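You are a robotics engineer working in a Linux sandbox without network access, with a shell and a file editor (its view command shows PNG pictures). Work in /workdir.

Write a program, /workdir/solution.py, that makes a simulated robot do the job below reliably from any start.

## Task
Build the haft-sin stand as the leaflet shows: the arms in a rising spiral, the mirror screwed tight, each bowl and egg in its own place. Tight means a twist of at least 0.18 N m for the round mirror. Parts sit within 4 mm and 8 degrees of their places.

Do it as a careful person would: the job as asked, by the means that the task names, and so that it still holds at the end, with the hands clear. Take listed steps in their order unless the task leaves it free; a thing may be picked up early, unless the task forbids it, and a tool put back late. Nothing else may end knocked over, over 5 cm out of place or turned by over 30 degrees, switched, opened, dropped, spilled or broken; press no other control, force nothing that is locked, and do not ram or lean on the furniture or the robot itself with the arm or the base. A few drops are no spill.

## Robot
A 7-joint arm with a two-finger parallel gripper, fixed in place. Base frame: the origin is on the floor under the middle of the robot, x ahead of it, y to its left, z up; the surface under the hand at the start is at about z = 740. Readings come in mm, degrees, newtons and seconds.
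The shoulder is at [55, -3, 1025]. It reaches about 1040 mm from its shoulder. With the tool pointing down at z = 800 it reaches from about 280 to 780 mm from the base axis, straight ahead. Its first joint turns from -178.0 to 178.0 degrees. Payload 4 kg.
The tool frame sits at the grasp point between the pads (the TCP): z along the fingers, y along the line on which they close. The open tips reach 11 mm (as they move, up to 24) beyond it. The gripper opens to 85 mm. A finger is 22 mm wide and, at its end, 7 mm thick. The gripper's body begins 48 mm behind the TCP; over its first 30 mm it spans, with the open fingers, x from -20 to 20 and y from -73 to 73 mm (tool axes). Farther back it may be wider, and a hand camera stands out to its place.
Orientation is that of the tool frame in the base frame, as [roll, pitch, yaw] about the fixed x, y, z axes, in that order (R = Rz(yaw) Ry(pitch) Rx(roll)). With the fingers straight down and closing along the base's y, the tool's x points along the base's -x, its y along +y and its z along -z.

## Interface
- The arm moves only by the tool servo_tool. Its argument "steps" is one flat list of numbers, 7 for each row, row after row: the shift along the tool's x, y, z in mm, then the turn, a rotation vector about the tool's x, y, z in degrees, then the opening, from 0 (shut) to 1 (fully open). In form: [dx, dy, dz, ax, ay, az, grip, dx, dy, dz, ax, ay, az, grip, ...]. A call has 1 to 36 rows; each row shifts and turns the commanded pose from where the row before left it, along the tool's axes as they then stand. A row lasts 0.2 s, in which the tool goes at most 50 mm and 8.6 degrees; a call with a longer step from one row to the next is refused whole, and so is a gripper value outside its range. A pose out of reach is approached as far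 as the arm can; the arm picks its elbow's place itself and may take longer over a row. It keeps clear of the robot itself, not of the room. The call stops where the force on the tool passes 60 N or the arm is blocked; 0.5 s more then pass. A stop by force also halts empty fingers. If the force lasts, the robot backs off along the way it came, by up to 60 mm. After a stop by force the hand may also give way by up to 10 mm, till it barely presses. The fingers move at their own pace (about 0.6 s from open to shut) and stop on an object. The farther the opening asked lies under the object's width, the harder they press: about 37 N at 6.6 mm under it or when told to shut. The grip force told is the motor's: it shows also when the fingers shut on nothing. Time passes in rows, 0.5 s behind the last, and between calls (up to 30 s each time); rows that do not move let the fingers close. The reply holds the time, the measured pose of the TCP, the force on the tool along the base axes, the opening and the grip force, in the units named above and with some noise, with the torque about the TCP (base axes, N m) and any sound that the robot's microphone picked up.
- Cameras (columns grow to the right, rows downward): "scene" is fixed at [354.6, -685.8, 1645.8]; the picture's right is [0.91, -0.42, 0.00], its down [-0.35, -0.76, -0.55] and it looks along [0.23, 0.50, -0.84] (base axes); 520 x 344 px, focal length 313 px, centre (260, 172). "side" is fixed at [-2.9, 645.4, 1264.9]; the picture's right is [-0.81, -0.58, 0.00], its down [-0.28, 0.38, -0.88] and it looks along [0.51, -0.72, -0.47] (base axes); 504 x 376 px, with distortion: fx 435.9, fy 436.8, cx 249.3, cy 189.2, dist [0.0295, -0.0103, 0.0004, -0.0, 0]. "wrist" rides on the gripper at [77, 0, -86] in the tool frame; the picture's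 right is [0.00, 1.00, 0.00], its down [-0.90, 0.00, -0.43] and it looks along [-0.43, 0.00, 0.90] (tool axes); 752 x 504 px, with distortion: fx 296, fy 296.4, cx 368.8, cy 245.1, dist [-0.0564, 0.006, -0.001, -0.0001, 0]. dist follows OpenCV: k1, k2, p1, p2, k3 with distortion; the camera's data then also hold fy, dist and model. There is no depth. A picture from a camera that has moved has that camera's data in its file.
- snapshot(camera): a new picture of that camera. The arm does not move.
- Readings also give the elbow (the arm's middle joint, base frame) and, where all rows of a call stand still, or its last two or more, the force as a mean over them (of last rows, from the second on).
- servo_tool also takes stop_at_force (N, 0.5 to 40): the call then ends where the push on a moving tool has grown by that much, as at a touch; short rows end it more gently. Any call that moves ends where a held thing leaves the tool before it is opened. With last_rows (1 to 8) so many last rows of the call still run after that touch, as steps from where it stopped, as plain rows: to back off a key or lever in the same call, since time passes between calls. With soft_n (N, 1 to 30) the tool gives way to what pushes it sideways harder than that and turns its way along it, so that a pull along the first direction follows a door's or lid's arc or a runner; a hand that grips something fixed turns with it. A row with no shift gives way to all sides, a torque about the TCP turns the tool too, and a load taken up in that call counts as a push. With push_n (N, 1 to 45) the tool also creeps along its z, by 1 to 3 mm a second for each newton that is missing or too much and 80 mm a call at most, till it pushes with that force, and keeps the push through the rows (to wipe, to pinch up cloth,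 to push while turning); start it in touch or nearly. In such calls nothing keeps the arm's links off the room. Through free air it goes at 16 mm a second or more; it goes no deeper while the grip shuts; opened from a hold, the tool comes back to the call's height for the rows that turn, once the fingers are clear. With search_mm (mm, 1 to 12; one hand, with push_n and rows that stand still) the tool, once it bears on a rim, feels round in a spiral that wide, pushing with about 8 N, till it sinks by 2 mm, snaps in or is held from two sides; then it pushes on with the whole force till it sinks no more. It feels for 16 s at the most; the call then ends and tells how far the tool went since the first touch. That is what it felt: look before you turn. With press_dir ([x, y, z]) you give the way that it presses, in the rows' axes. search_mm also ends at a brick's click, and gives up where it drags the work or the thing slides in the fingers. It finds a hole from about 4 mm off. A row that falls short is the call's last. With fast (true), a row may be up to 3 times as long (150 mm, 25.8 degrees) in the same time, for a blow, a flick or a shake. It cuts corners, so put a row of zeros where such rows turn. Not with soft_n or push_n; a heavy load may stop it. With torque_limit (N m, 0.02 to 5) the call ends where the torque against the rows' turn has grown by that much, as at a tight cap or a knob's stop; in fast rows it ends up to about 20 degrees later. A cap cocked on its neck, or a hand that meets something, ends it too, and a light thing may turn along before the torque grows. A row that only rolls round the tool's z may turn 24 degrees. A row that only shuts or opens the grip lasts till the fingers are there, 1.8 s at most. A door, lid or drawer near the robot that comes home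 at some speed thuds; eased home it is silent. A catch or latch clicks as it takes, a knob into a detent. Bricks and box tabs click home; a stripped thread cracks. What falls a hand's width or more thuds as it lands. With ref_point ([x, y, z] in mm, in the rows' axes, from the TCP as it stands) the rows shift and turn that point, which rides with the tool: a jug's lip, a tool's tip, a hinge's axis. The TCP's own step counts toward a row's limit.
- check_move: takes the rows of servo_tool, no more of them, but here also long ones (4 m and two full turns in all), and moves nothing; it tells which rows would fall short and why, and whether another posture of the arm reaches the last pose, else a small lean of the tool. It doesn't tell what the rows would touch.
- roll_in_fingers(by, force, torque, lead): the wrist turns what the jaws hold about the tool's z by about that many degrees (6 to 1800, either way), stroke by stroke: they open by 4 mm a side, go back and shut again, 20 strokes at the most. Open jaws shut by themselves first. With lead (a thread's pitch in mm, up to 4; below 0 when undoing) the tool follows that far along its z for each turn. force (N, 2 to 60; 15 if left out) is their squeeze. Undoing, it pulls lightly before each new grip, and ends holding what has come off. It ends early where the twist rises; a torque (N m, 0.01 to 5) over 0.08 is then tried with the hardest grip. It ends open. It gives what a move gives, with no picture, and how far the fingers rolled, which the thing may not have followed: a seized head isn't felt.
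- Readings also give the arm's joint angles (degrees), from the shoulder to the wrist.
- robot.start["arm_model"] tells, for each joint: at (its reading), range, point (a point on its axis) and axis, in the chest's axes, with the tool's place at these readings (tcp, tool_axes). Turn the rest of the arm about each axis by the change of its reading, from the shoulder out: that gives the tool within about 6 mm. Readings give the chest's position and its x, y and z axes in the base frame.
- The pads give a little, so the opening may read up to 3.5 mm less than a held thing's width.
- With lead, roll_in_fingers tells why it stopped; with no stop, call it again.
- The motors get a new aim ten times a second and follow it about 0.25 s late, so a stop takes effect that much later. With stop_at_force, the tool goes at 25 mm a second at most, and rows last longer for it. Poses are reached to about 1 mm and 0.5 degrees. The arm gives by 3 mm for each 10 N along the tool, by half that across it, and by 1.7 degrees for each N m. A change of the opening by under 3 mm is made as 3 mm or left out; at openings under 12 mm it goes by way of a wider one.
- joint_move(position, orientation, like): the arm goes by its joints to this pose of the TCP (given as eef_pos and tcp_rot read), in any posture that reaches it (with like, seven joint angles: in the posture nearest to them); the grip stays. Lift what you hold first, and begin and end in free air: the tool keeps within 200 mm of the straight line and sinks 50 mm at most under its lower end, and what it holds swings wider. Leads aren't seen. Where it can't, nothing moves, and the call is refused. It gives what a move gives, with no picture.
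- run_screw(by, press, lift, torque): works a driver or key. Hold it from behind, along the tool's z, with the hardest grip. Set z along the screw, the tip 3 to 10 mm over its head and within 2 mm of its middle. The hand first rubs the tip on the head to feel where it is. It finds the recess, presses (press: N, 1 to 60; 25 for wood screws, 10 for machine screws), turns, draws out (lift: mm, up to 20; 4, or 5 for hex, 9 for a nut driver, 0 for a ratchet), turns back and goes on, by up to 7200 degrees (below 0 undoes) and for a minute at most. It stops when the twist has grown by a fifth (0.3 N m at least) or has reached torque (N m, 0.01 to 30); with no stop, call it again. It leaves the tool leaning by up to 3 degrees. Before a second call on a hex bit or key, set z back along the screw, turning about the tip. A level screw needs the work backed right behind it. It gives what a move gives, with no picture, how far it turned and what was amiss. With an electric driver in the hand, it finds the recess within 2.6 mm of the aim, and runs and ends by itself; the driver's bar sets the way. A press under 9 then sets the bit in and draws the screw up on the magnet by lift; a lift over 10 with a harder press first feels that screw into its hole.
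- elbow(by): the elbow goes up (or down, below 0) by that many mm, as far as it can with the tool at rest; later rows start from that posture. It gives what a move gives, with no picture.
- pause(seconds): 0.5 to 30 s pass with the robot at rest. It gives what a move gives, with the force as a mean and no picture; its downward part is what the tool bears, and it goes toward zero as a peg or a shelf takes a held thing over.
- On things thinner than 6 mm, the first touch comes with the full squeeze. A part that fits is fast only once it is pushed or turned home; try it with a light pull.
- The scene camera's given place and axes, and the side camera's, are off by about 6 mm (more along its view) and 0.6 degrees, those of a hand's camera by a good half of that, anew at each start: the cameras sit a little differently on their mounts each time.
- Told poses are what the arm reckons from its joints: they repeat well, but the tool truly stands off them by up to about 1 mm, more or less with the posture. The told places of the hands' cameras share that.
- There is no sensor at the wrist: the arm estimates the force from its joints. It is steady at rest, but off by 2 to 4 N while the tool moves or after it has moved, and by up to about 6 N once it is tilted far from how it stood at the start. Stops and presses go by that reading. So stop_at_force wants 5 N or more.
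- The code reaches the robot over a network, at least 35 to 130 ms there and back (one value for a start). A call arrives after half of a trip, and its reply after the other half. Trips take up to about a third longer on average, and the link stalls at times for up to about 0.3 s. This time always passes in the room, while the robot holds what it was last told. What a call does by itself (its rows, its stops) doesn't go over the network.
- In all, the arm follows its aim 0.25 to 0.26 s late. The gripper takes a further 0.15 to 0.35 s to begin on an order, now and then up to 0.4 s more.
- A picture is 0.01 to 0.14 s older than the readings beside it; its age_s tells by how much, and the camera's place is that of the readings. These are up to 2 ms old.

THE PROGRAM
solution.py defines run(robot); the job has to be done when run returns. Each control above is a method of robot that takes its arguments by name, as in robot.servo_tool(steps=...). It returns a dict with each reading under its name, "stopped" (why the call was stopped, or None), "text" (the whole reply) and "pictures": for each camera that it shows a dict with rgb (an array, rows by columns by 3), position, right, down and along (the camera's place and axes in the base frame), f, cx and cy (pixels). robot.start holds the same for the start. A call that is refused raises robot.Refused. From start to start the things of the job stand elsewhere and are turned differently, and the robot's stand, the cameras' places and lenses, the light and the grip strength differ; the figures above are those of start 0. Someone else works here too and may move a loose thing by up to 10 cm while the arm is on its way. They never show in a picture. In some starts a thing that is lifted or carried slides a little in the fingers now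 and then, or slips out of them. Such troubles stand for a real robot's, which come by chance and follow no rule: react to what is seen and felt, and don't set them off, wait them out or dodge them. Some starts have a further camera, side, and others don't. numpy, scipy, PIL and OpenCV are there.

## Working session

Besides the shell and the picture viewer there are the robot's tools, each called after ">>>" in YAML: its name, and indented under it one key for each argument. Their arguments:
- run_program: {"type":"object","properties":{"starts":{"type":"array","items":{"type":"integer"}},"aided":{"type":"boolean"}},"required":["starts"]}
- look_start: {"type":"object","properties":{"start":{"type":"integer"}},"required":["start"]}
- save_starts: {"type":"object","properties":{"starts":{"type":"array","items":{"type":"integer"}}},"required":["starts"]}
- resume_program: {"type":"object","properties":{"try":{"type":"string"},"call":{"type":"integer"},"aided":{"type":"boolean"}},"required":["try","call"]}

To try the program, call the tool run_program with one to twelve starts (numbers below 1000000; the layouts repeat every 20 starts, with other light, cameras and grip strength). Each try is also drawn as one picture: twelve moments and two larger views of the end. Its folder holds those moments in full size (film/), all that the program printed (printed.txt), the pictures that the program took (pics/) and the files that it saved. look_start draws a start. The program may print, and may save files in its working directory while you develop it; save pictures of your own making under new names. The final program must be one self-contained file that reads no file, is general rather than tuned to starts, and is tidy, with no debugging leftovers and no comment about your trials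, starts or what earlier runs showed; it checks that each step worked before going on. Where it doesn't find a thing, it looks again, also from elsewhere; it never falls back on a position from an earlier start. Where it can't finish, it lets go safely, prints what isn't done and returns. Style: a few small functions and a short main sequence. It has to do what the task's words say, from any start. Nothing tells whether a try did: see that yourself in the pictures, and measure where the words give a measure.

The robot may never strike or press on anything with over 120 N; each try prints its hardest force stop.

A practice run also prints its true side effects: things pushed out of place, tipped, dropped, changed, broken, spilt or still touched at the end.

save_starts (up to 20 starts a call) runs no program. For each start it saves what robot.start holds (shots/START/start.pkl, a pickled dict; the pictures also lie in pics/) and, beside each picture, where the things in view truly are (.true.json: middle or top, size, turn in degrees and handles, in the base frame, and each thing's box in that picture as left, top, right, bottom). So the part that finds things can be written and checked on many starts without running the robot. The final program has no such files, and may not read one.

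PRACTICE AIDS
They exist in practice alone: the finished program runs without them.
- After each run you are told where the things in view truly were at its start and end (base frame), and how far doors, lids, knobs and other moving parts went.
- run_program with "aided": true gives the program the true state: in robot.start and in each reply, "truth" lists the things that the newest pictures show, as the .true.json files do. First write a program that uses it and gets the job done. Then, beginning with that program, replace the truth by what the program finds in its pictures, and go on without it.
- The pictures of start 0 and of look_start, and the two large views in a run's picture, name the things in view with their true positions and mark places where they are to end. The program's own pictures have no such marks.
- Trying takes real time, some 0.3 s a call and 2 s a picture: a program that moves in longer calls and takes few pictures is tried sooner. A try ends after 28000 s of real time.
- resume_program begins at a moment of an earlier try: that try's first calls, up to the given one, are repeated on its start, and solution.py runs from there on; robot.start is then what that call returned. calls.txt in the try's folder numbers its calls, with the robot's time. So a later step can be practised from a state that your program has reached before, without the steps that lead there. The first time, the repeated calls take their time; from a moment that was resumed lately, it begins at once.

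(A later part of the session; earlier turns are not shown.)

```bash
cd /workdir; cat dev/src/c_parts.py dev/src/d_vision.py
```

```text
# ---------------------------------------------------------------- the parts

@dataclass(eq=False)
class Shape:
    edges: np.ndarray  # points, normals and, along creases, tangents
    solids: list       # upright cylinders that enclose it: x, y, radius, bottom, top
    circles: list      # level circles by which it is spotted: x, y, z, radius
    turns: range       # the headings at which it looks different
    pinch: tuple = ()  # x and z where the pads touch it, and how far the fingertips go beyond that
    width: float = 0   # its width there
    gap: float = 0     # the opening with which the fingers come and go
    floor: float = TRAY
    gilt: int = 0      # so many of the first points lie on a thin gold line
    discs: tuple = ()  # level discs that hide the edges behind them: z, radius

    def spot(self, pose):
        return apply(pose, np.array(self.circles[0][:3]))

    def lowest(self, pose):
        return apply(pose, self.edges[0])[:, 2].min()


@dataclass(eq=False)
class Part:
    name: str
    shape: Shape
    pose: np.ndarray = None  # None while it is not found
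    placed: bool = False

    def on_tray(self):
        return tilt(self.pose) < 7 and abs(self.pose[2, 3] - TRAY) < 2.5

    def solids(self):
        """Upright cylinders that enclose it as it stands: x, y, radius, top."""
        local = np.array(self.shape.solids, float)
        foot, head = (apply(self.pose, local[:, [0, 1, end]]) for end in (3, 4))
        return np.c_[(foot + head)[:, :2] / 2, local[:, 2] + norm((head - foot)[:, :2], axis=1) / 2,
                     np.maximum(foot, head)[:, 2] + local[:, 2] * norm(self.pose[:2, 2])]


def crease(points, normals=UP):
    """A sharp edge along the points, seen where a face with these normals would be."""
    return np.stack([points, normals + 0 * points, np.gradient(points, axis=0)])


def line(start, end, normal=UP):
    return crease(np.linspace(start, end, int(norm(np.subtract(end, start))) + 1), np.array(normal))


def circle(x, y, z, radius, outward=0, upward=1, gap=None):
    """A level round edge, with a gap for a bar toward that heading."""
    out = unit(np.linspace(0, 360, int(7 * radius)))
    edge = crease([x, y, z] + radius * out, outward * out + upward * UP)
    return edge if gap is None else edge[:, out @ unit(gap) < np.cos(6.5 / radius)]


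def polygon(corners):
    return [line(a, b)[:, 2:-2] for a, b in zip(corners, np.roll(corners, -1, 0))]


def lathe(radii, heights):
    """A smooth surface of revolution."""
    length = np.r_[0, np.cumsum(np.hypot(np.diff(radii), np.diff(heights)))]
    r, z = (np.interp(np.arange(0, length[-1], 0.8), length, v)[:, None, None] for v in (radii, heights))
    out = unit(np.arange(0, 360, 3))
    normals = (np.gradient(z, axis=0) * out - np.gradient(r, axis=0) * UP).reshape(-1, 3)
    points = (r * out + z * UP).reshape(-1, 3)
    return np.stack([points, normals / norm(normals, axis=1, keepdims=True), 0 * points])


def base_shape():
    """The marble slab, with its post at the origin and the holes toward x."""
    circles = [(0, 0, 22, 26)] + [(137, y, 22, 12.5) for y in EGG_HOLES.values()]
    edges = polygon([(-60, -95, 22), (160, -95, 22), (160, 95, 22), (-60, 95, 22)]) + [circle(*c) for c in circles]
    solids = [(0, 0, 24, 22, 36), (0, 0, 11, 36, 133), (0, 0, 3, 133, 147)]
    return Shape(np.hstack(edges), solids, circles[::4], range(0, 360, 3), floor=TABLE)


def arm_shape():
    """A ring arm, with its seven-sided hub at the origin and its ring toward x."""
    edges = polygon(11.3 * unit((np.arange(7) + 0.5) * 360 / 7) + 14 * UP)
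    edges += [circle(82, 0, 14, 18.2), circle(82, 0, 0, 18.2, -1, 0)]
    for z, top in (14, 1), (0, 0):
        edges += [circle(0, 0, z, 17, 1 - top, top, gap=0), circle(82, 0, z, 23.5, 1 - top, top, gap=180)]
        edges += [line((19, y, z), (57, y, z), UP if top else (0, y, 0)) for y in (-5, 5)]
    solids = [(0, 0, 17, 0, 14), (82, 0, 23.5, 0, 14)] + [(x, 0, 5.5, 0, 14) for x in range(20, 60, 6)]
    return Shape(np.hstack(edges), solids, [(82, 0, 14, 21)], range(0, 360, 3), (43, 9, 7.5), 10, 28)


def mirror_shape():
    """The socket, and over it the disc, which faces along y."""
    t = np.radians(np.arange(-90, 91, 10))
    rim = lathe(24 + 3 * np.cos(t), 3 * np.sin(t))[..., [0, 2, 1]]
    rim[0] += 52 * UP
    edges = [rim[:, rim[0, :, 2] > 38], lathe([14, 14], [0, 18]), circle(0, 0, 18, 14), circle(0, 0, 0, 14, 1, 0)]
    solids = [(0, 0, 14, 0, 28)] + [(x, 0, 5, 28, 52 + np.sqrt(28 ** 2 - x ** 2)) for x in range(-24, 25, 6)]
    return Shape(np.hstack(edges), solids, [(0, 0, 18, 14), (0, 0, 52, 25.5)], range(0, 180, 5), (0, 13, 5), 28, 48)


def bowl_shape(top=61, filling=(), discs=()):
    """A bowl, with the edges of what stands out of it."""
    rim = circle(0, 0, 33.7, 26.8, 1, 1.5)
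    edges = [rim, lathe([20.5, 23.2, 25.6, 27.3, 28, 28], [7, 10, 14, 19, 24, 32]), lathe([16.5, 16.5], [0, 6]),
             circle(0, 0, 0, 16.5, 1, -1)]
    return Shape(np.hstack([*edges, *filling]), [(0, 0, 28, 0, 34), (0, 0, 22, 34, top)], [(0, 0, 33, 26.8)],
                 range(1), (0, 27, 12), 56, 66, gilt=rim.shape[1], discs=((10, 21), (20, 26), (33, 26), *discs))


def apple_edges():
    t = np.radians(np.arange(-35, 81, 5))
    z = np.cbrt(np.sin(t) * abs(np.sin(t)))
    return lathe(20.7 * np.cos(t) ** (2 / 3) * (1 + 0.06 * z), 46.3 + 17.9 * z)


def egg_shape():
    t = np.radians(np.arange(45, 181, 5))
    edges = [lathe(17.25 * np.sin(t) * (1 + 0.11 * np.cos(t)), 31.4 - 24 * np.cos(t)), lathe([11, 11], [0, 10]),
             circle(0, 0, 0, 11, 1, -0.35)]
    solids = [(0, 0, 17.5, 0, 45), (0, 0, 12, 45, 55)]
    return Shape(np.hstack(edges), solids, [(0, 0, 30, 17.5)], range(1), (0, 29, 13), 35, 44,
                 discs=((20, 14), (29, 16)))


BASE, ARM, MIRROR, BOWL, EGG = base_shape(), arm_shape(), mirror_shape(), bowl_shape(), egg_shape()
FILLED = {"sprouts": bowl_shape(57, [circle(0, 0, 45.2, 24.4, 1, 0.6)], [(45, 23), (55, 24)]),
          "garlic": bowl_shape(60, [circle(0, 0, 45.5, 19.3, -1, 0), circle(0, 0, 34, 19.7, 1, 0)], [(44, 18.5)]),
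          "apple": bowl_shape(62, [apple_edges()], [(41, 19.5), (48, 20), (55, 19.5)])}


# ---------------------------------------------------------------- seeing

def sample(image, pixels):
    """The image at pixels given as column + 1j * row."""
    at = np.atleast_2d(pixels)
    if not at.size:
        return np.zeros(pixels.shape + image.shape[2:])
    values = cv2.remap(image, at.real.astype(np.float32), at.imag.astype(np.float32), cv2.INTER_LINEAR)
    return values.reshape(pixels.shape + image.shape[2:])


def edge_field(lab):
    """For each pixel the doubled angle of its edge's normal, as a vector that fades where there is no edge."""
    gx, gy = (cv2.Sobel(lab, -1, *order, scale=1 / 8) for order in ((1, 0), (0, 1)))
    xx, yy, xy = (cv2.GaussianBlur(product.sum(2), (0, 0), 0.7) for product in (gx * gx, gy * gy, gx * gy))
    return np.dstack([xx - yy, 2 * xy]) / (xx + yy + 2.5)[..., None]


class Eye:
    """The wrist camera; mount is how it stands off its told pose."""

    def __init__(self, hand):
        self.hand, self.mount, self.calibrated = hand, np.eye(4), False

    def look(self):
        self.hand.rest()
        picture = self.hand.robot.snapshot(camera="wrist")["pictures"]["wrist"]
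        return View(self, picture, self.hand.pose, self.hand.width)


class View:
    """One picture of the wrist camera, with the hand masked out."""

    def __init__(self, eye, picture, tool, width):
        self.eye, self.lens, self.tool = eye, picture, tool
        axes = Rotation.from_matrix(np.array([picture[k] for k in ("right", "down", "along")]).T)
        self.told = frame(picture["position"], axes.as_matrix())
        lab = cv2.cvtColor(np.float32(picture["rgb"]) / 255, cv2.COLOR_RGB2Lab)
        self.lab = cv2.GaussianBlur(lab * np.float32([0.6, 1, 1]), (0, 0), 0.6)
        self.field = edge_field(self.lab)
        self.free = np.zeros(lab.shape[:2], np.uint8)
        self.free[5:-5, 5:-5] = 1
        for points in finger_boxes(round(width)) + [box([-20, -40, -75], [20, 40, -48], 80)]:
            self.cover(apply(tool, points))
        self.beside_hand = self.free.copy()

    @property
    def pose(self):
        return self.told @ self.eye.mount

    def project(self, points):
        pose, lens = self.pose, self.lens
        q = (points - pose[:3, 3]) @ pose[:3, :3]
        w = (q[..., 0] + 1j * q[..., 1]) / np.maximum(q[..., 2], 0.2 * norm(q, axis=-1))
        k1, k2, p1, p2, k3 = lens.get("dist", [0] * 5)
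        rr = abs(w) ** 2
        w = w * (1 + rr * (k1 + rr * (k2 + rr * k3))) + 2 * (p2 + 1j * p1) * rr + (p2 - 1j * p1) * w ** 2
        return lens["f"] * w.real + lens["cx"] - 0.5 + 1j * (lens.get("fy", lens["f"]) * w.imag + lens["cy"] - 0.5)

    def cover(self, points):
        pixels = self.project(points)
        cv2.fillConvexPoly(self.free, cv2.convexHull(np.int32(np.c_[pixels.real, pixels.imag])), 0)

    def behind(self, parts):
        """Masks these parts out, too, and no others."""
        self.free, ring = self.beside_hand.copy(), unit(np.arange(0, 360, 20))
        for part in parts:
            for x, y, radius, *heights in part.shape.solids:
                self.cover(apply(part.pose, np.vstack([[x, y, z] + (radius + 2) * ring for z in heights])))
        return self

    def outline(self, shape, pose):
        """Which of the shape's points show as edges, with their pixels and their normals in the picture."""
        points, normals, tangents = shape.edges
        eye = apply(inv(pose), self.pose[:3, 3])
        sight = points - eye
        facing = (normals * sight).sum(1) / norm(sight, axis=1)
        sharp = tangents.any(1)
        seen = np.flatnonzero(np.where(sharp, facing < 0, abs(facing) < 0.05))
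        for z, radius in shape.discs:
            share = (z - eye[2]) / sight[seen, 2]
            seen = seen[(share > 1) | (norm(eye[:2] + share[:, None] * sight[seen, :2], axis=1) > radius)]
        tangents = np.where(sharp[seen, None], tangents[seen], np.cross(normals[seen], sight[seen]) / 500)
        pixels, ahead = self.project(apply(pose, np.array([points[seen], points[seen] + 0.2 * tangents])))
        keep = np.unique(pixels.real // 2.5 + 1j * (pixels.imag // 2.5), return_index=True)[1]
        keep = keep[sample(self.free, pixels[keep]) > 0]
        return seen[keep], pixels[keep], 1j * np.exp(1j * np.angle(ahead - pixels))[keep]

    def gold(self, pixels, normals, pose):
        """How clearly a thin gold line, at the distance of this pose, runs through the pixels."""
        across = normals * np.clip(550 / apart(pose, self.pose), 1.5, 4)
        middle, left, right = (sample(self.lab, pixels + k * across)[..., 2] for k in (0, 1, -1))
        return middle - np.maximum(left, right)

    def match(self, shape, pose, reach):
        """The outline's points, the edges found for them within reach pixels, and their normals."""
        seen, pixels, normals = self.outline(shape, pose)
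        offsets = np.arange(-reach - 0.5, reach + 0.51, 0.25)
        across, gilt = normals[:, None], seen < shape.gilt
        profiles = pixels[:, None] + offsets * across
        strength = norm(sample(self.lab, profiles + across / 2) - sample(self.lab, profiles - across / 2), axis=2)
        strength[gilt] = self.gold(profiles[gilt], across[gilt], pose)
        likeliest = (strength * np.exp(-0.5 * (offsets / reach) ** 2)).argmax(1)
        strength = strength * (abs(offsets - offsets[likeliest, None]) < 1.1)
        weight = np.maximum(strength - 0.7 * strength.max(1, keepdims=True), 1e-9)
        shift = weight @ offsets / weight.sum(1)
        keep = (strength.max(1) > 2) & (abs(shift) < reach)
        return shape.edges[0, seen[keep]], (pixels + shift * normals)[keep], normals[keep]


def edge_scores(views, shape, pose, shifts):
    """For each shift of the pose and each point of the outline, how well an edge follows it: 1 at best."""
    scores = []
    for view in views:
        seen, _, normals = view.outline(shape, pose)
        pixels, gilt = view.project(apply(pose, shape.edges[0, seen]) + shifts[:, None]), seen < shape.gilt
        score = (sample(view.field, pixels) @ [1, -1j] * normals ** 2).real
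        if apart(view.pose, pose) < 250:  # from farther off the gold does not show
            score[:, gilt] *= np.clip(0.4 + view.gold(pixels[:, gilt], normals[gilt], pose) / 6, 0, 1)
        scores.append(score)
    return np.hstack(scores)


def lattice(span, step=1.5, heights=(0,)):
    steps = np.arange(-span, span + 0.1, step)
    return np.stack(np.meshgrid(steps, steps, heights), -1).reshape(-1, 3)


def support(views, shape, pose):
    """The share of the outline that shows in the pictures: near 0 for chance."""
    scores = edge_scores(views, shape, pose, lattice(0))
    return scores.sum() / (scores.size + 5)


def evidence(views, shape, pose, shifts=lattice(0)):
    """For each shift, how much speaks for the pose. Unlike the support, it does not gain from hidden edges."""
    return (edge_scores(views, shape, pose, shifts) - 0.3).sum(1)


LEVEL = (10, 10, 0, 0, 0, 10)


def fit(views, shape, pose, play=LEVEL, reaches=(4, 2.5, 1.5), mount=False):
    """The pose that lays the outline on the pictures' edges.

    play: the expected errors along and about the part's axes. With mount, the camera's is fitted too.
    """
    eye, scale = views[0].eye, np.r_[play, mount * np.array([4, 4, 7, 0.4, 0.4, 0.4])]
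    scale[5] *= len(shape.turns) > 1
    first_mount, x = eye.mount, np.zeros(np.count_nonzero(scale))

    def posed(x):
        change = np.zeros(12)
        change[scale > 0] = x * scale[scale > 0]
        if mount:
            eye.mount = first_mount @ nudge(change[6:])
        return pose @ nudge(change[:6])

    def misses(x):
        guess = posed(x)
        return np.concatenate([0.5 * x] + [((view.project(apply(guess, points)) - found) / normals).real
                                           for view, (points, found, normals) in zip(views, matches)])

    for reach in reaches:
        matches = [view.match(shape, posed(x), reach) for view in views]
        x = least_squares(misses, x, loss="cauchy", f_scale=reach / 4, xtol=1e-3, ftol=1e-4, max_nfev=15).x
    return posed(x)


def ranked(scored):
    """Pairs of a support and a pose, the best supported first."""
    return sorted(scored, key=lambda pair: -pair[0])


def best_fit(views, shape, poses, shifts=lattice(0), play=LEVEL, reaches=(4, 2.5, 1.5), starts=1):
    """Fits from the likeliest of these poses and their shifts; gives the support and the pose."""
    scores = np.array([evidence(views, shape, pose, shifts) for pose in poses])
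    likeliest = [frame(shifts[scores[i].argmax()]) @ poses[i] for i in np.argsort(-scores.max(1))[:starts]]
    fits = [fit(views, shape, pose, play, reaches[k:]) for pose in likeliest for k in (0, 1)]
    best = max(fits, key=lambda pose: evidence(views, shape, pose)[0])
    return support(views, shape, best), best


def standing_fit(views, shape, spot, centre, span):
    """The support and the pose of a part that stands on its floor, with this spot of it near the centre."""
    poses = [upright(*centre[:2], shape.floor, yaw) @ frame([-spot[0], -spot[1], 0]) for yaw in shape.turns]
    return best_fit(views, shape, poses, lattice(span))


def attitudes(shape):
    """The ways in which a part may have come to lie."""
    if shape is ARM:
        return [turn("ZY", angles) for angles in product(range(0, 360, 6), range(-30, 31, 10))]
    if shape is MIRROR:
        return [turn("ZX", angles) for angles in product(range(0, 360, 12), (0, 40, 70, 90, 105))]
    return [turn("ZX", [yaw, pitch]) for pitch in range(0, 121 if shape is EGG else 181, 20)
            for yaw in np.arange(0, 360, 360 / (1 + int(17 * np.sin(np.radians(pitch)))))]


def free_fit(views, shape, spot, centre, heights, starts):
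    """The support and the pose of a part that lies in any way, with this spot of it near the centre."""
    poses = [frame(centre, rotation) @ frame(-np.array(spot[:3])) for rotation in attitudes(shape)]
    return best_fit(views, shape, poses, lattice(6 if shape is ARM else 15, 3, heights), (8, 8, 8, 12, 12, 8),
                    (6, 4, 2.5, 1.5), starts)


def showing(views, point, count=3):
    """The views that show a point best: unhidden, from near and from above."""
    def cost(view):
        ray = view.pose[:3, 3] - point
        return norm(ray) ** 3 / ray[2] ** 2
    ring = point + 25 * unit(np.arange(0, 360, 60))
    return sorted((v for v in views if sample(v.free, v.project(ring)).all()), key=cost)[:count]


def circle_scores(views, grid, radius):
    """For each point of a level grid, how well the pictures show a circle of this radius around it."""
    total, weights = 0, 0.1
    for view in views:
        pixels, ray = view.project(grid), view.pose[:3, 3] - grid
        weight = sample(view.free, pixels) * (ray[..., 2] / norm(ray, axis=2)) ** 4
        total = total + weight[..., None] * edge_field(sample(view.lab, pixels))
        weights = weights + weight
    field, step = np.float32(total / weights[..., None]), norm(grid[0, 1] - grid[0, 0])
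    span = step * np.arange(-radius // step - 3, radius // step + 5)
    w = span + 1j * span[:, None]
    kernel = np.exp(2j * np.angle(w) - 0.5 * ((abs(w) - radius) / 1.5) ** 2)
    return cv2.filter2D(field[..., 0], -1, kernel.real) + cv2.filter2D(field[..., 1], -1, kernel.imag)


def circle_centres(views, heights, radius, count):
    """The likeliest centres of level circles of this radius at these heights."""
    eyes = np.array([view.pose[:2, 3] for view in views])
    xs, ys = (np.arange(low - 420, high + 420, 1.5) for low, high in zip(eyes.min(0), eyes.max(0)))
    score = np.array([circle_scores(views, np.dstack(np.meshgrid(xs, ys, z)), radius) for z in heights])
    peaks = np.argwhere(score == maximum_filter(score, (3, 15, 15)))
    levels, rows, columns = peaks[np.argsort(-score[tuple(peaks.T)])[:count]].T
    return np.c_[xs[columns], ys[rows], np.take(heights, levels)]


def search(views, shape, count):
    """Poses at which the shape may stand, each with its support, the best first."""
    return ranked(standing_fit(near, shape, spot, centre, 1.5) for spot in shape.circles
                  for centre in circle_centres(views, [shape.floor + spot[2]], spot[3], count)
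                  if (near := showing(views, centre)))


def search_anywhere(views, shape):
    """Poses at which the shape may lie, at any height and in any way, the best first."""
    return ranked(free_fit(near, shape, spot, centre, (-7, 0, 7), 1) for spot in shape.circles
                  for centre in circle_centres(views, range(754, 930, 14), spot[3], 40)
                  if len(near := showing(views, centre)) > 1)


def colour(views, pose):
    """The colour of an egg, or of what is in a bowl."""
    spots = apply(pose, np.vstack([r * unit(np.arange(0, 360, 15)) for r in (5, 9, 12)]) + 37 * UP)
    near = showing(views, spots.mean(0)) or views
    return np.median(np.vstack([sample(view.lab, view.project(spots)) for view in near]), 0)
```

```bash
cd /workdir; cat dev/src/e_scene.py
```

```text
# ---------------------------------------------------------------- where the parts are

class Scene:
    """Finds the parts and keeps their poses."""

    def __init__(self, hand):
        self.hand, self.eye = hand, Eye(hand)
        self.base, self.mirror = Part("the base", BASE), Part("the mirror", MIRROR)
        self.arms = [Part("an arm", ARM) for _ in BOWLS]
        self.bowls = [Part(name, FILLED.get(name, BOWL)) for name in BOWLS]
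        self.eggs = [Part(name, EGG) for name in EGG_HOLES]
        self.parts = [*self.arms, self.mirror, *self.bowls, *self.eggs]
        self.radii = cycle((500, 560, 450))  # each survey is taken from elsewhere

    def known(self, without=None):
        return [p for p in [self.base, *self.parts] if p.pose is not None and p is not without]

    def solids(self, without, near, within=190):
        solids = np.vstack([p.solids() for p in self.known(without)])
        return solids[norm(solids[:, :2] - near[:2, 3], axis=1) < within]

    def off_slab(self, points):
        """The least distance from these points to the slab."""
        beyond = abs(apply(inv(self.base.pose), points) - [50, 0, 0]) - [110, 95, 22]
        return norm(np.maximum(beyond, 0), axis=1).min()

    def room(self, part, pose):
        """How far the part would keep from the others at this pose."""
        mine = Part("", part.shape, pose).solids()
        return (beside(mine, self.solids(part, pose)) - mine[:, 2:3]).min(initial=50)

    def place_of(self, part):
        """Where the mirror, a bowl or an egg belongs, in the frame of the base."""
        if part in self.bowls:
            ring = inv(self.base.pose) @ self.arms[self.bowls.index(part)].pose @ frame([82, 0, 7])
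            return frame(ring[:3, 3])
        return frame([137, EGG_HOLES[part.name], 12] if part in self.eggs else [0, 0, 136])

    def survey(self):
        """Pictures of the whole table in front of the robot."""
        radius, views = next(self.radii), []
        azimuths = np.linspace(-60, 100, 9) + (radius - 500) / 8
        for k in range(9)[::1 if self.hand.polar(self.hand.pose)[1] < 20 else -1]:
            self.hand.travel(self.hand.from_polar(radius, azimuths[k], 1080, pitch=(-5, -30)[k % 2]), 1080)
            views.append(self.eye.look())
        return views

    def views_of(self, point, stations):
        """Pictures of a point from stations: the hand's yaw, its lean and its distance."""
        views = []
        for yaw, lean, distance in stations:
            rotation = pointing(heading(point - self.hand.shoulder) + yaw, lean)
            pose = self.hand.eased(frame(point - rotation @ [30, 0, distance], rotation))
            self.hand.travel(lifted(pose, headroom(apply(pose, hand_points(85)), self.solids(None, pose), 50)))
            views.append(self.eye.look())
        return views

    def move_stand(self, pose):
        for part in self.parts:
            if part.placed:
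                part.pose = pose @ inv(self.base.pose) @ part.pose
        self.base.pose = pose

    def calibrate(self, views):
        """Finds the base, and by its outline how the camera sits on the hand; gives the close views."""
        trials = []
        for _, pose in search(views, BASE, 20)[:5]:
            self.eye.mount, near = np.eye(4), showing(views, pose[:3, 3], 4)
            if near:
                pose = fit(near, BASE, pose, reaches=(8, 6, 4, 2.5, 1.5), mount=True)
                trials.append((support(near, BASE, pose), pose, self.eye.mount, near))
        print("D base", np.round([t[0] for t in trials], 2))  #D
        if not trials or ranked(trials)[0][0] < 0.6:
            raise Trouble("the base is not to be seen")
        _, self.base.pose, self.eye.mount, near = ranked(trials)[0]
        near += self.views_of(apply(self.base.pose, np.array([70, 0, 22])),
                              [(0, 15, 260), (80, 0, 190), (155, 10, 200), (0, 0, 190), (-80, 0, 190),
                               (-155, 10, 300), (-90, 20, 300)])
        self.base.pose = fit(near, BASE, self.base.pose, reaches=(8, 6, 4, 2.5, 1.5, 1.5), mount=True)
        print("D calibrated", xy(self.base.pose), change_between(np.eye(4), self.eye.mount), np.round([support([v], BASE, self.base.pose) for v in near], 2).tolist())  #D
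        if min(support([view], BASE, self.base.pose) for view in near[-7:]) < 0.55:
            raise Trouble("the base has moved while it was measured")
        self.eye.calibrated = True
        return near[-7:]

    def check_base(self, view):
        """Measures the base anew, as far as it shows; it has to be about where it was."""
        views = [view.behind(self.known())]
        if len(view.outline(BASE, self.base.pose)[0]) > 60:
            score, pose = best_fit(views, BASE, [self.base.pose], play=(0.08, 0.08, 0, 0, 0, 0.04))
            loose, moved = best_fit(views, BASE, [pose], play=(2, 2, 0, 0, 0, 0.7), reaches=(6, 4, 2.5, 1.5))
            print("D   base", len(view.outline(BASE, self.base.pose)[0]), round(score, 2), change_between(self.base.pose, pose)[[0, 1, 5]], round(loose, 2), change_between(self.base.pose, moved)[[0, 1, 5]])  #D
            if score < max(0.4, loose - 0.15):
                raise Trouble("the base is not where it was")
            self.move_stand(pose)

    def inspect(self):
        """Measures the base, which has to be about where it was, and what is on it; gives the views."""
        views = self.views_of(apply(self.base.pose, np.array([30, 0, 90])),
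                              [(90, 10, 200), (0, 25, 200), (0, 0, 230), (-90, 10, 200)])
        score, pose = best_fit([view.behind(self.known()) for view in views], BASE, [self.base.pose], lattice(4.5))
        print("D inspect", round(score, 2), change_between(self.base.pose, pose)[[0, 1, 5]])  #D
        if score < 0.6:
            raise Trouble("the base is not where it was")
        self.move_stand(pose)
        if all(arm.placed for arm in self.arms):
            for arm, bowl in zip(self.arms, self.bowls):
                if not bowl.placed:
                    self.measure_arm(views, arm)
            for part in [self.mirror, *self.bowls, *self.eggs]:
                self.check_place(views, part)
        return views

    def from_above(self, views, part):
        """The views, without what stands higher on the stand than this part."""
        higher = [p for p in self.parts if p.placed and p.pose[2, 3] > part.pose[2, 3] + 8]
        return [view.behind(higher) for view in views]

    def measure_arm(self, views, arm):
        """An arm has some play on the post, so its ring may stand a little aside."""
        score, pose = best_fit(self.from_above(views, arm), ARM, [arm.pose], play=(1, 1, 0, 0, 1, 4),
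                               reaches=(8, 4, 2.5, 1.5))
        print("D   arm", round(score, 2), change_between(arm.pose, pose))  #D
        if score < 0.3:
            raise Trouble("an arm is not in its place")
        arm.pose = pose

    def check_place(self, views, part):
        """Settles whether a part that was last known near its place sits in it."""
        goal = self.base.pose @ self.place_of(part)
        if part.pose is not None and apart(part.pose, goal) < 45:
            part.pose, part.placed = goal, False
            poses = [goal @ upright(0, 0, 0, yaw) for yaw in part.shape.turns]
            score, part.pose = best_fit(self.from_above(views, part), part.shape, poses, play=(2, 2, 2, 0, 0, 5))
            part.placed = score > 0.4 and apart(part.pose, goal) < 3.5
            print("D   sits", part.name, round(score, 2), change_between(goal, part.pose)[:3])  #D

    def may_lie(self, part, pose):
        """Whether a stray part could be so: in reach, before the leaflet, on something and not in another part."""
        middle = pose @ frame([part.shape.pinch[0], 0, part.shape.pinch[1]])
        points = apply(inv(self.base.pose) @ pose, part.shape.edges[0])
        gap = (points[:, 2] - 22 * (abs(points[:, :2] - [50, 0]) < [105, 90]).all(1)).min()
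        return ((inv(self.base.pose) @ middle)[0, 3] > -135 and 280 < self.hand.polar(frame(middle[:3, 3]))[0] < 900
                and gap > -12 and (gap < 12 or self.room(part, pose) < 5)
                and clearance(middle[None, :3, 3], self.solids(part, middle)) > 0)

    def look_closely(self, parts, centre):
        """Which of these parts is the likeliest to lie near this point: the support, the pose and the part."""
        views, fits = self.views_of(centre, [(90, -10, 150), (0, 15, 150), (-90, -10, 150)]), [(0, 0, None, None)]
        for shape, part in {part.shape: part for part in parts}.items():
            score, pose = free_fit(views, shape, shape.circles[0], centre, range(-18, 19, 6), 6)
            standing = standing_fit(views, shape, shape.circles[0], centre, 9)
            print("D   close", part.name, round(score, 2), round(standing[0], 2), shape.spot(pose), round(tilt(pose)), round(shape.lowest(pose)), self.may_lie(part, pose))  #D
            if standing[0] > score - 0.06 and self.may_lie(part, standing[1]):
                score, pose = standing
            if self.may_lie(part, pose):
                fits.append((evidence(views, shape, pose)[0], score, pose, part))
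        return ranked(fits)[0][1:]

    def leads(self, views, part, hints):
        """The points at which a stray part may be, the likeliest first."""
        yield from hints
        tried = []
        for score, pose in search_anywhere(views, part.shape):
            centre = part.shape.spot(pose)
            if score > 0.3 and self.may_lie(part, pose) and all(norm(centre - other) > 15 for other in tried):
                print("D   lead", round(score, 2), centre, round(tilt(pose)))  #D
                tried.append(centre)
                yield centre

    def find_stray(self, views, parts, hints):
        """Looks for one of these parts, wherever and however it may lie."""
        found = [(0.47, None, parts[0])]
        for centre in islice(self.leads(views, parts[0], hints), len(hints) + 4):
            found.append(self.look_closely(parts, centre))
            if found[-1][0] > 0.55:
                break
        _, pose, part = ranked(found)[0]
        part.pose = pose

    def tell_apart(self, views, parts):
        """Gives the bowls, or the eggs, the poses on the trays at which their colours are."""
        parts = [p for p in parts if p.name in COLOURS and (p.pose is None or p.on_tray())]
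        poses = [p.pose for p in parts if p.pose is not None]
        if poses:
            misfit = [[norm(colour(views, pose) - COLOURS[p.name]) for pose in poses] for p in parts]
            chosen = dict(zip(*linear_sum_assignment(np.square(misfit))))
            for i, part in enumerate(parts):
                part.pose = poses[chosen[i]] if i in chosen else None
            print("D", *[f"{parts[i].name} {misfit[i][j]:.0f};" for i, j in chosen.items()])  #D

    def find_standing(self, views, shape, parts):
        """Finds those of these parts, all of one kind, that stand on a tray."""
        for part in parts:
            part.pose = None
        for score, pose in search(views, shape, 30):
            part = next((p for p in parts if p.pose is None), None)
            if part and score > 0.4 and self.room(part, pose) > -4 and self.off_slab(pose[None, :3, 3]) > 0:
                print("D", part.name[-3:], round(score, 2), xy(pose), end="; ")  #D
                part.pose = pose
        print()  #D
        self.tell_apart(views, parts)

    def find_base(self, views):
        """Measures the base where it was, or else where the survey shows it; gives the close views."""
        if not self.eye.calibrated:
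            return self.calibrate(views)
        try:
            return self.inspect()
        except Trouble:
            for _, pose in search(views, BASE, 20)[:1]:
                self.move_stand(pose)
            return self.inspect()

    def find_all(self):
        """Looks for the base and for all loose parts. One that has changed its place is looked at closely."""
        before, views = [part.pose for part in self.known()], self.survey()
        close = [view.behind([]) for view in self.find_base(views)]
        for shape, kind in (ARM, self.arms), (EGG, self.eggs), (BOWL, self.bowls), (MIRROR, [self.mirror]):
            loose, hints = [part for part in kind if not part.placed], []
            if loose:
                self.find_standing(views, shape, loose)
            for part in loose:
                if before and part.pose is not None and min(apart(part.pose, old) for old in before) > 5:
                    hints.append(shape.spot(part.pose))
                    part.pose = None
            if missing := [part for part in loose if part.pose is None]:
                self.find_stray(views + close, missing, hints)
                self.tell_apart(views, loose)
```

```bash
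cd /workdir; cat dev/src/f_job.py
```

```text
# ---------------------------------------------------------------- planning a grasp

def grasp(shape, side=0, lean=0, depth=None):
    """The tool's pose in the frame of a part that it holds."""
    x, z, depth = *shape.pinch[:2], depth or shape.pinch[2]
    rotation = pointing(side, lean)
    z = max(z, 1.5 - depth * rotation[2, 2] + 11 * abs(rotation[2, 0]))
    return frame([x, 0, z] + (depth - tip_reach(shape.width)) * rotation[:, 2], rotation)


def grasps(shape):
    if shape is ARM:
        return [grasp(shape, side, lean) for side in (0, 180) for lean in range(-40, 41, 5)]
    if shape is MIRROR:
        return [grasp(shape)]
    return [grasp(shape, 0, lean, depth) for depth in (None, 6) for lean in range(-24, 25, 6)]


def slanting_grasps(shape):
    """Further grasps, for a part that has fallen over."""
    leans = [] if shape is ARM else range(50 if shape is MIRROR else 0, 180, 10)
    return [grasp(shape, 90, sign * lean, 5) for lean in leans for sign in (-1, 1)]


def run_in(part, pose):
    """From how high above this pose the part has to come straight down; it may have to clear the post."""
    return max(17, 895 - pose[2, 3]) if part.shape in (ARM, MIRROR) and pose[2, 3] > 774 else 22


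def awkwardness(scene, part, pose, hold):
    """The cost of holding the part at this pose and of going straight up from there; inf if it can't be done."""
    hand, tool = scene.hand, pose @ hold
    if tool[2, 2] > -0.45 or not (hand.posture(tool) and hand.posture(lifted(tool, run_in(part, pose)), 2.5)):
        return np.inf
    points, solids = hand_points(part.shape.gap), scene.solids(part, tool)
    shut = apply(tool, hand_points(part.shape.width))
    under = max(0, part.shape.lowest(pose) + 1 - shut[:, 2].min())
    if under > 3 or scene.off_slab(np.vstack([shut, apply(tool, points)])) < 2:
        return np.inf
    way = [hand.eased(lifted(tool, height)) for height in (0, 30, 70, 120)]
    room = min(apply(tool, points[points[:, 2] < -45])[:, 2].min() - SLAB,
               *(clearance(apply(p, points), solids) for p in way))
    overhang = (points @ tool[:3, :3].T @ (-scene.base.pose[:3, 0] - 0.36 * UP)).max()  # toward the leaflet
    leaning = 180 - tilt(tool) + norm(change_between(tool, way[-1])[3:])
    return np.inf if room < 1 else max(0, 9 - room) ** 2 + 30 * under + 0.3 * (max(0, overhang - 35) + leaning)


def cheapest(options):
    return min(options, key=lambda option: option[0], default=(np.inf, None))


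def easiest(scene, part, pose, hold, yaw=0):
    """The cost and the pose of the easiest among the turns of the part that come to the same.

    Other things being equal, it is the one that has the hand nearest to this yaw.
    """
    poses = [pose @ upright(0, 0, 0, spin) for spin in range(0, 360, max(10, part.shape.turns.stop))]
    return cheapest((awkwardness(scene, part, p, hold) + 0.005 * abs(scene.hand.polar(p @ hold)[5] - yaw), p)
                    for p in poses)


def costs(scene, parts, goals):
    """For each part, goal and grasp the cost of the move; a shallow grasp costs more."""
    holds = grasps(parts[0].shape)
    picks = [[easiest(scene, part, part.pose, hold)[0] for hold in holds] for part in parts]
    puts = [[easiest(scene, parts[0], goal, hold)[0] for hold in holds] for goal in goals]
    return np.array(picks)[:, None] + np.array(puts) + [6 * hold[2, 3] for hold in holds]


def parking(scene, part, hold, spots):
    """The cost and the pose of the best way to set a part down at one of the spots.

    If it can't be turned upright at once, it is laid with its top toward the robot, for the next grasp.
    """
    shape, options = part.shape, []
    turns = product((0, 180), [0]) if shape is ARM else product(range(0, 360, 30), (0, 75))
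    for angles, spot in product(turns, spots):
        pose = spot @ frame([0, 0, 0], turn("ZX", angles)) @ frame([-shape.pinch[0], 0, 0])
        pose = lifted(pose, TRAY - shape.lowest(pose))
        radius, azimuth = scene.hand.polar(spot)[:2]
        if scene.room(part, pose) > 6:
            extra = 0.1 * abs(radius - 520) + 3 * angles[1] + 50 * pose[:3, 2] @ unit(azimuth)
            options.append((awkwardness(scene, part, pose, hold) + extra, pose))
    return cheapest(options)


# ---------------------------------------------------------------- handling the parts

class Handler:
    """Picks parts up, carries them and sets them down."""

    def __init__(self, robot):
        self.hand = Hand(robot)
        self.scene = Scene(self.hand)
        self.look = self.scene.eye.look
        self.holding, self.held = None, None  # the part in the fingers, and its pose in the tool frame
        self.spots = []                       # where arms lay; parts can be set down there

    def locate(self, part, views):
        score, pose = best_fit(views, part.shape, [part.pose], lattice(6 / len(views)))
        print("D   locate", round(score, 2), round(support(views[-1:], part.shape, pose), 2), change_between(part.pose, pose)[[0, 1, 5]])  #D
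        part.pose = pose if support(views[-1:], part.shape, pose) > 0.33 else None
        if part.pose is None:
            raise Trouble(f"{part.name} is not where it was")

    def pick(self, part, hold, yaw=0):
        """Comes down on the part in stages, with a look at each, and grips it."""
        hand, shape = self.hand, part.shape
        cost, part.pose = easiest(self.scene, part, part.pose, hold, yaw)
        print("D pick", part.name, round(cost, 1), hand.polar(part.pose @ hold).round(), hand.reply["time_s"])  #D
        hand.jaws(85)
        hand.travel(lifted(part.pose @ hold, 85))
        views = [self.look()]
        self.locate(part, views)
        hand.jaws(shape.gap)
        for height in 48, 0:
            hand.slide(lifted(part.pose @ hold, height), 4, stop_at_force=10)
            views.append(self.look())
            self.locate(part, views)
        if apart(hand.pose, part.pose @ hold) > 9:
            raise Trouble(f"the fingers do not get down to {part.name}")
        hand.expect(hand.slide(lifted(part.pose @ hold, max(0, (hand.pose - part.pose @ hold)[2, 3] - 1.5)), 1))
        hand.jaws(0)
        print("D   grip", hand.width, hand.reply["grasp_force"], change_between(part.pose @ hold, hand.pose))  #D
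        if abs(hand.width - shape.width) > 3.5:
            raise Trouble(f"the fingers did not get {part.name}")
        self.holding, self.held = part, inv(hold)
        if shape is ARM and part.on_tray():
            self.spots.append(part.pose @ frame([shape.pinch[0], 0, 0]))

    def check_hold(self):
        """Measures how the upright part lies in the fingers, and gives the picture."""
        part, view = self.holding, self.look()
        pose, pivot = view.tool @ self.held, frame([part.shape.pinch[0], 0, part.shape.pinch[1]])
        fits = []
        for swing in (0, 5) if part.shape is ARM else (0,):  # an arm may have pivoted, too
            slips = [pose @ pivot @ nudge([0, 0, z, 0, 5 * k, 0]) @ inv(pivot)
                     for z in np.arange(-14, 3, 1.5) for k in range(-swing, swing + 1)]
            fits.append(best_fit([view], part.shape, slips, lattice(3), (1.5, 0.5, 1.5, 0, swing, 0), starts=4))
        score, part.pose = fits[-1] if fits[-1][0] > fits[0][0] + 0.05 else fits[0]
        print("D   hold", np.round([f[0] for f in fits], 2).tolist(), change_between(pose, part.pose)[[0, 1, 2, 4]], self.hand.width)  #D
        if score < 0.28 or abs(self.hand.width - part.shape.width) > 5:
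            raise Trouble(f"{part.name} is not held well")
        self.held = inv(view.tool) @ part.pose
        return view

    def carry(self, goal):
        """Takes the held part to this pose, over the table and as low as the things on the way allow."""
        hand, part, tool = self.hand, self.holding, goal @ inv(self.held)
        body = np.vstack([hand_points(part.shape.width), apply(self.held, part.shape.edges[0, ::10])])
        solids, margin = self.scene.solids(part, tool, np.inf), 30 if self.scene.arms[0].placed else 110
        first, last = hand.polar(hand.pose), hand.polar(tool)
        bend = first + (last - first) * (0.3 if first[0] < last[0] else 0.7)
        bend = [min(bend[0], 660), bend[1], min(first[2], last[2])]
        way = hand.route([first, np.r_[bend, first[3:]], np.r_[bend, last[3:]], last], [50, 5, np.inf, 20, 25, 40])
        for _ in range(2):
            way = [lifted(pose, headroom(apply(hand.eased(pose), body), solids, margin)) for pose in way]
        heights = [max(pose[2, 3] for pose in way[max(0, k - 1):k + 2]) for k in range(len(way))]
        print("D   carry", np.round(heights).astype(int).tolist())  #D
        hand.rise(heights[0])
        for pose, height in zip(way[1:], heights[1:]):
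            hand.fly(lifted(pose, height - pose[2, 3]))
            drop_test(self, part, [p is pose for p in way].index(True) / (len(way) - 1))  #D
        hand.expect(hand.slide(tool, stop_at_force=14))

    def lower(self, goal):
        """Lowers the held part slowly till it bears on something; gives how far that is above the goal."""
        hand, tool = self.hand, goal @ inv(self.held)
        while (above := hand.pose[2, 3] - tool[2, 3]) > -6:
            stage = above - 34 if above > 46 else 12 if above > 23 else -12
            if not hand.slide(lifted(tool, stage), 1, stop_at_force=9):
                break
        print("D   lower", round(hand.pose[2, 3] - tool[2, 3], 1), change_between(tool, hand.pose), hand.reply["ft_force"], bool(hand.reply["stopped"]))  #D
        if hand.width < self.holding.shape.width / 2:
            raise Trouble(f"{self.holding.name} has slipped out")
        return hand.pose[2, 3] - tool[2, 3]

    def let_go(self, part, rise=60):
        self.holding = None
        self.hand.jaws(part.shape.gap)
        self.hand.expect(self.hand.slide(lifted(self.hand.pose, rise), 10))

    def set_down(self):
        """Puts the held part on a free spot of the tray."""
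        part = self.holding
        cost, pose = parking(self.scene, part, inv(self.held), self.spots)
        if np.isinf(cost):
            raise Trouble(f"there is no spot to set {part.name} down")
        print("D   park", round(cost), round(tilt(pose)), self.hand.polar(pose @ inv(self.held)).round())  #D
        self.carry(lifted(pose, 25))
        self.lower(pose)
        part.pose = pose
        self.let_go(part)

    def move_to_tray(self, part):
        """Takes a part that has fallen, or lies too far off, to a handier spot."""
        picks = [(easiest(self.scene, part, part.pose, hold)[0], hold)
                 for hold in grasps(part.shape) + slanting_grasps(part.shape)]
        cost, hold = cheapest((cost + parking(self.scene, part, hold, self.spots)[0], hold)
                              for cost, hold in picks if np.isfinite(cost))
        if np.isinf(cost):
            raise Trouble(f"there is no way to grasp {part.name}")
        self.pick(part, hold)
        self.set_down()

    def fetch(self, part, goal):
        """Picks the part up in a grasp that suits the goal; if there is none, it is first set down nearer."""
        if part.pose is None:
            raise Trouble(f"{part.name} is not to be seen")
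        options = costs(self.scene, [part], [goal])[0, 0]
        if np.isinf(options.min()):
            self.move_to_tray(part)
            options = costs(self.scene, [part], [goal])[0, 0]
        if np.isinf(options.min()):
            raise Trouble(f"there is no way to put {part.name} in its place")
        hold = grasps(part.shape)[options.argmin()]
        self.pick(part, hold, self.hand.polar(easiest(self.scene, part, goal, hold)[1] @ hold)[5])

    def clear_hand(self):
        """Sets down what is still held, on the tray or else on what is under it, and raises the open hand."""
        hand = self.hand
        hand.rest()
        if self.holding and hand.width > self.holding.shape.width / 2:
            with suppress(Trouble):
                self.set_down()
        if self.holding and hand.width > self.holding.shape.width / 2:
            hand.slide(lifted(hand.pose, TABLE - hand.pose[2, 3]), 8, stop_at_force=9)
        self.holding = None
        if not hand.opening:
            hand.jaws(min(85, hand.width + 20))
        hand.rise(TRANSIT)
        hand.jaws(85)


# ---------------------------------------------------------------- building the stand

class Builder(Handler):
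    tight = False

    def insert(self, place):
        """Brings the held part to a place, given in the frame of the base, and seats it."""
        hand, part, base = self.hand, self.holding, self.scene.base
        rise = run_in(part, base.pose @ place)
        print("D insert", hand.polar(base.pose @ place @ inv(self.held)).round(), round(awkwardness(self.scene, part, base.pose @ place, inv(self.held)), 1))  #D
        self.carry(lifted(base.pose @ place, rise))
        self.scene.check_base(self.check_hold())
        goal = base.pose @ place
        for _ in range(2):
            hand.expect(hand.slide(lifted(goal @ inv(self.held), rise), 2))
        print("D   hover", change_between(lifted(base.pose @ place @ inv(self.held), rise), hand.pose))  #D
        drop_test(self, part, 2)  #D
        if part.shape is ARM:
            hand.slide(lifted(goal @ inv(self.held), rise - 30), 1, stop_at_force=9)
            drop_test(self, part, 3)  #D
            self.check_hold()
            if tilt(part.pose) > 5:
                raise Trouble("an arm catches on the post")
        for _ in range(3):
            if self.lower(goal) < 4.5:
                self.holding, part.pose = None, base.pose @ place
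                return
            hand.servo([[0] * 6] * 3, push_n=8, search_mm=4, press_dir=(-hand.pose[2, :3]).tolist())
            print("D   search", str(hand.reply["stopped"])[:150])  #D
            goal[:2, 3] = (hand.pose @ self.held)[:2, 3]
        raise Trouble(f"{part.name} does not go home")

    def add(self, part, place):
        """Takes a part to its place on the stand, and looks whether it sits there."""
        base = self.scene.base
        self.fetch(part, base.pose @ place)
        self.insert(inv(base.pose) @ easiest(self.scene, part, base.pose @ place, inv(self.held))[1])
        self.let_go(part)
        score, pose = best_fit([self.look()], part.shape, [part.pose], play=(2, 2, 0, 0, 0, 3))
        print("D   placed", round(score, 2), change_between(part.pose, pose))  #D
        part.placed = score > 0.3 and apart(pose, part.pose) < 3.5
        if not part.placed:
            raise Trouble(f"{part.name} does not sit in its place")

    def add_arm(self, level):
        """The arm for this level is chosen so that the remaining ones are within reach, too."""
        scene, places = self.scene, [upright(0, 0, 36 + 14 * k, k * 360 / 7) for k in range(level, 7)]
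        arms = scene.arms[level:]
        if any(arm.pose is None for arm in arms):
            raise Trouble("an arm is not to be seen")
        table = costs(scene, arms, [scene.base.pose @ place for place in places]).min(2)
        arm = arms[linear_sum_assignment(np.minimum(table, 1000 - np.arange(len(arms))).T)[1][0]]
        scene.arms.remove(arm)
        scene.arms.insert(level, arm)
        self.add(arm, places[0])

    def wound_back(self, pose):
        """Of the mirror's two alike poses, the one from which the wrist can turn it clockwise the farther."""
        yaw = self.hand.polar(pose @ grasp(MIRROR))[5]
        return pose if -15 < yaw <= 165 else pose @ upright(0, 0, 0, 180)

    def stroke(self, free):
        """Turns the mirror clockwise by up to half a turn; True if the twist rises by 0.4 N m.

        free collects the twist that is read while it still turns freely.
        """
        hand, left, step = self.hand, min(180, self.hand.polar(self.hand.pose)[5] + 165), 30
        while left > 1:
            step = min(step, left)
            hand.expect(hand.servo([[0, 0, 0, 0, 0, step / 4]] * 4, push_n=4))
            left -= step
            twist = hand.twist(3)
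            if len(free) > 8 and twist > np.median(free) + 0.15:
                twist = hand.twist(10)
            rise = twist - np.median(free) if len(free) > 8 else 0
            print("D %.2f" % twist, end=" ")  #D
            if rise > 0.4:
                return True
            step = 8 if rise > 0.15 else 30
            free.append(twist)
        return False

    def leave_mirror(self):
        """Lets go, rises clear of the disc, and looks by how much the mirror has lagged behind the fingers."""
        mirror, gripped = self.scene.mirror, self.hand.pose @ self.held
        foot = upright(*self.scene.base.pose[:2, 3], gripped[2, 3], heading(gripped[:, 0]))
        self.let_go(mirror, 82)
        poses = [foot @ upright(0, 0, 0, lag) for lag in range(-10, 51, 5)]
        score, pose = best_fit([self.look()], MIRROR, poses, play=(1, 1, 1, 0, 0, 10))
        lag = change_between(foot, pose)[5]
        mirror.pose, mirror.placed = foot @ upright(0, 0, 0, lag), score > 0.3
        print("D   mirror", round(score, 2), pose[:3, 3] - foot[:3, 3], "z, lag, facing", np.array([foot[2, 3], lag, (heading(pose[:, 0]) - heading(self.scene.base.pose[:, 0])) % 180 - 90]))  #D
        if not mirror.placed:
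            raise Trouble("the mirror is not on the post")
        return lag

    def regrip_mirror(self):
        hand, tool = self.hand, self.wound_back(self.scene.mirror.pose) @ grasp(MIRROR)
        hand.travel(lifted(tool, 82), tool[2, 3] + 82)
        hand.jaws(MIRROR.gap)
        hand.expect(hand.slide(tool, 4, stop_at_force=10))
        hand.jaws(0)
        if abs(hand.width - MIRROR.width) > 3.5:
            raise Trouble("the fingers did not get the mirror")
        self.held = inv(grasp(MIRROR))

    def add_mirror(self):
        """Sets the mirror on the stud and screws it down.

        It counts as tight on two signs in a row: the twist has risen, or the fingers have slipped round it.
        """
        mirror, base, free, signs = self.scene.mirror, self.scene.base, [], 0
        for _ in range(16):
            if mirror.placed:
                self.regrip_mirror()
            else:
                goal = self.wound_back(base.pose @ upright(0, 0, 138, 168))  # so that it ends facing the front
                self.fetch(mirror, goal)
                self.insert(inv(base.pose) @ goal)
            new = self.stroke(free) + int(self.leave_mirror() > 15)
            signs = signs + new if new else 0
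            if signs > 1:
                self.tight = True
                return
        raise Trouble("the mirror does not get tight")

    def build(self):
        """Does what is still to do, in the leaflet's order."""
        scene = self.scene
        for level in range(7):
            if not scene.arms[level].placed:
                self.add_arm(level)
        if not self.tight:
            self.add_mirror()
            scene.inspect()
        for part in scene.bowls + scene.eggs:
            if not part.placed and part.pose is not None:
                self.add(part, scene.place_of(part))
        scene.inspect()

    def work(self):
        """One round: a look at everything, then a stray part is brought back or the building goes on."""
        self.clear_hand()
        self.scene.find_all()
        strays = [p for p in self.scene.known(self.scene.base) if not p.placed and not p.on_tray()]
        if strays:
            self.move_to_tray(max(strays, key=lambda part: part.pose[2, 3]))
        else:
            self.build()

    def undone(self):
        missing = [f"{part.name} is not in place" for part in self.scene.parts if not part.placed]
        return list(dict.fromkeys(missing)) + ["the mirror is not tight"] * (not self.tight)


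def run(robot):
    builder = Builder(robot)
    debug_start(builder)  #D
    for _ in range(10):
        try:
            builder.work()
            if not builder.undone():
                print("The stand is built.")
                return
        except (Trouble, robot.Refused) as trouble:
            print("Trouble:", trouble)
            if debug_trouble(builder): return  #D
    with suppress(Trouble, robot.Refused):
        builder.clear_hand()
    print("Not done:", "; ".join(builder.undone()) or "the last look at the stand failed")
import pickle, os  #D
RESUME, MAXT, _T = None, 5, []  #D
def debug_trouble(b):  #D
    sc = b.scene; print("D time", b.hand.reply["time_s"], b.hand.pose[:3, 3], b.hand.width)  #D
    pickle.dump(dict(parts=[(p.pose, p.placed) for p in [sc.base, *sc.arms, *sc.parts[7:]]], mount=sc.eye.mount, spots=b.spots, tight=b.tight, held=b.held, opening=b.hand.opening, holding=b.holding and [*sc.arms, *sc.parts[7:]].index(b.holding)), open("state_%.0f.pkl" % b.hand.reply["time_s"], "wb"))  #D
    _T.append(1); return len(_T) >= MAXT  #D
def debug_start(b):  #D
    if RESUME is None: return  #D
    st, sc = pickle.loads(RESUME), b.scene  #D
    for p, (pose, placed) in zip([sc.base, *sc.parts], st["parts"]): p.pose, p.placed = pose, placed  #D
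    sc.eye.mount, sc.eye.calibrated, b.spots, b.tight, b.held, b.hand.opening = st["mount"], True, st["spots"], st["tight"], st["held"], st["opening"]  #D
    b.holding = None if st["holding"] is None else sc.parts[st["holding"]]  #D
DROPS = {}  #D
def drop_test(self, part, share):  #D
    todo = DROPS.get(part.name)  #D
    if todo and (todo[0] is None or share >= todo[0]):  #D
        if todo[0] is None:  #D
            if share == 2: todo.pop(0)  #D
            return  #D
        todo.pop(0); print("DROP", part.name, round(share, 2), (self.hand.pose @ self.held)[:3, 3])  #D
        self.hand.jaws(min(85, self.hand.width + 8)); self.hand.rest(); self.hand.slide(lifted(self.hand.pose, 40)); self.hand.jaws(0); raise Trouble("test drop")  #D
np.set_printoptions(precision=1, suppress=True, linewidth=200)  #D
def xy(p): return np.array([*p[:2, 3], heading(p[:, 0])])  #D
_log = open("log.txt", "w")  #D
_print = print  #D
def print(*a, **k):  #D
    _print(*a, **k, file=_log, flush=True)  #D
    if a and not str(a[0]).startswith("D"): _print(*a, **k)  #D
```

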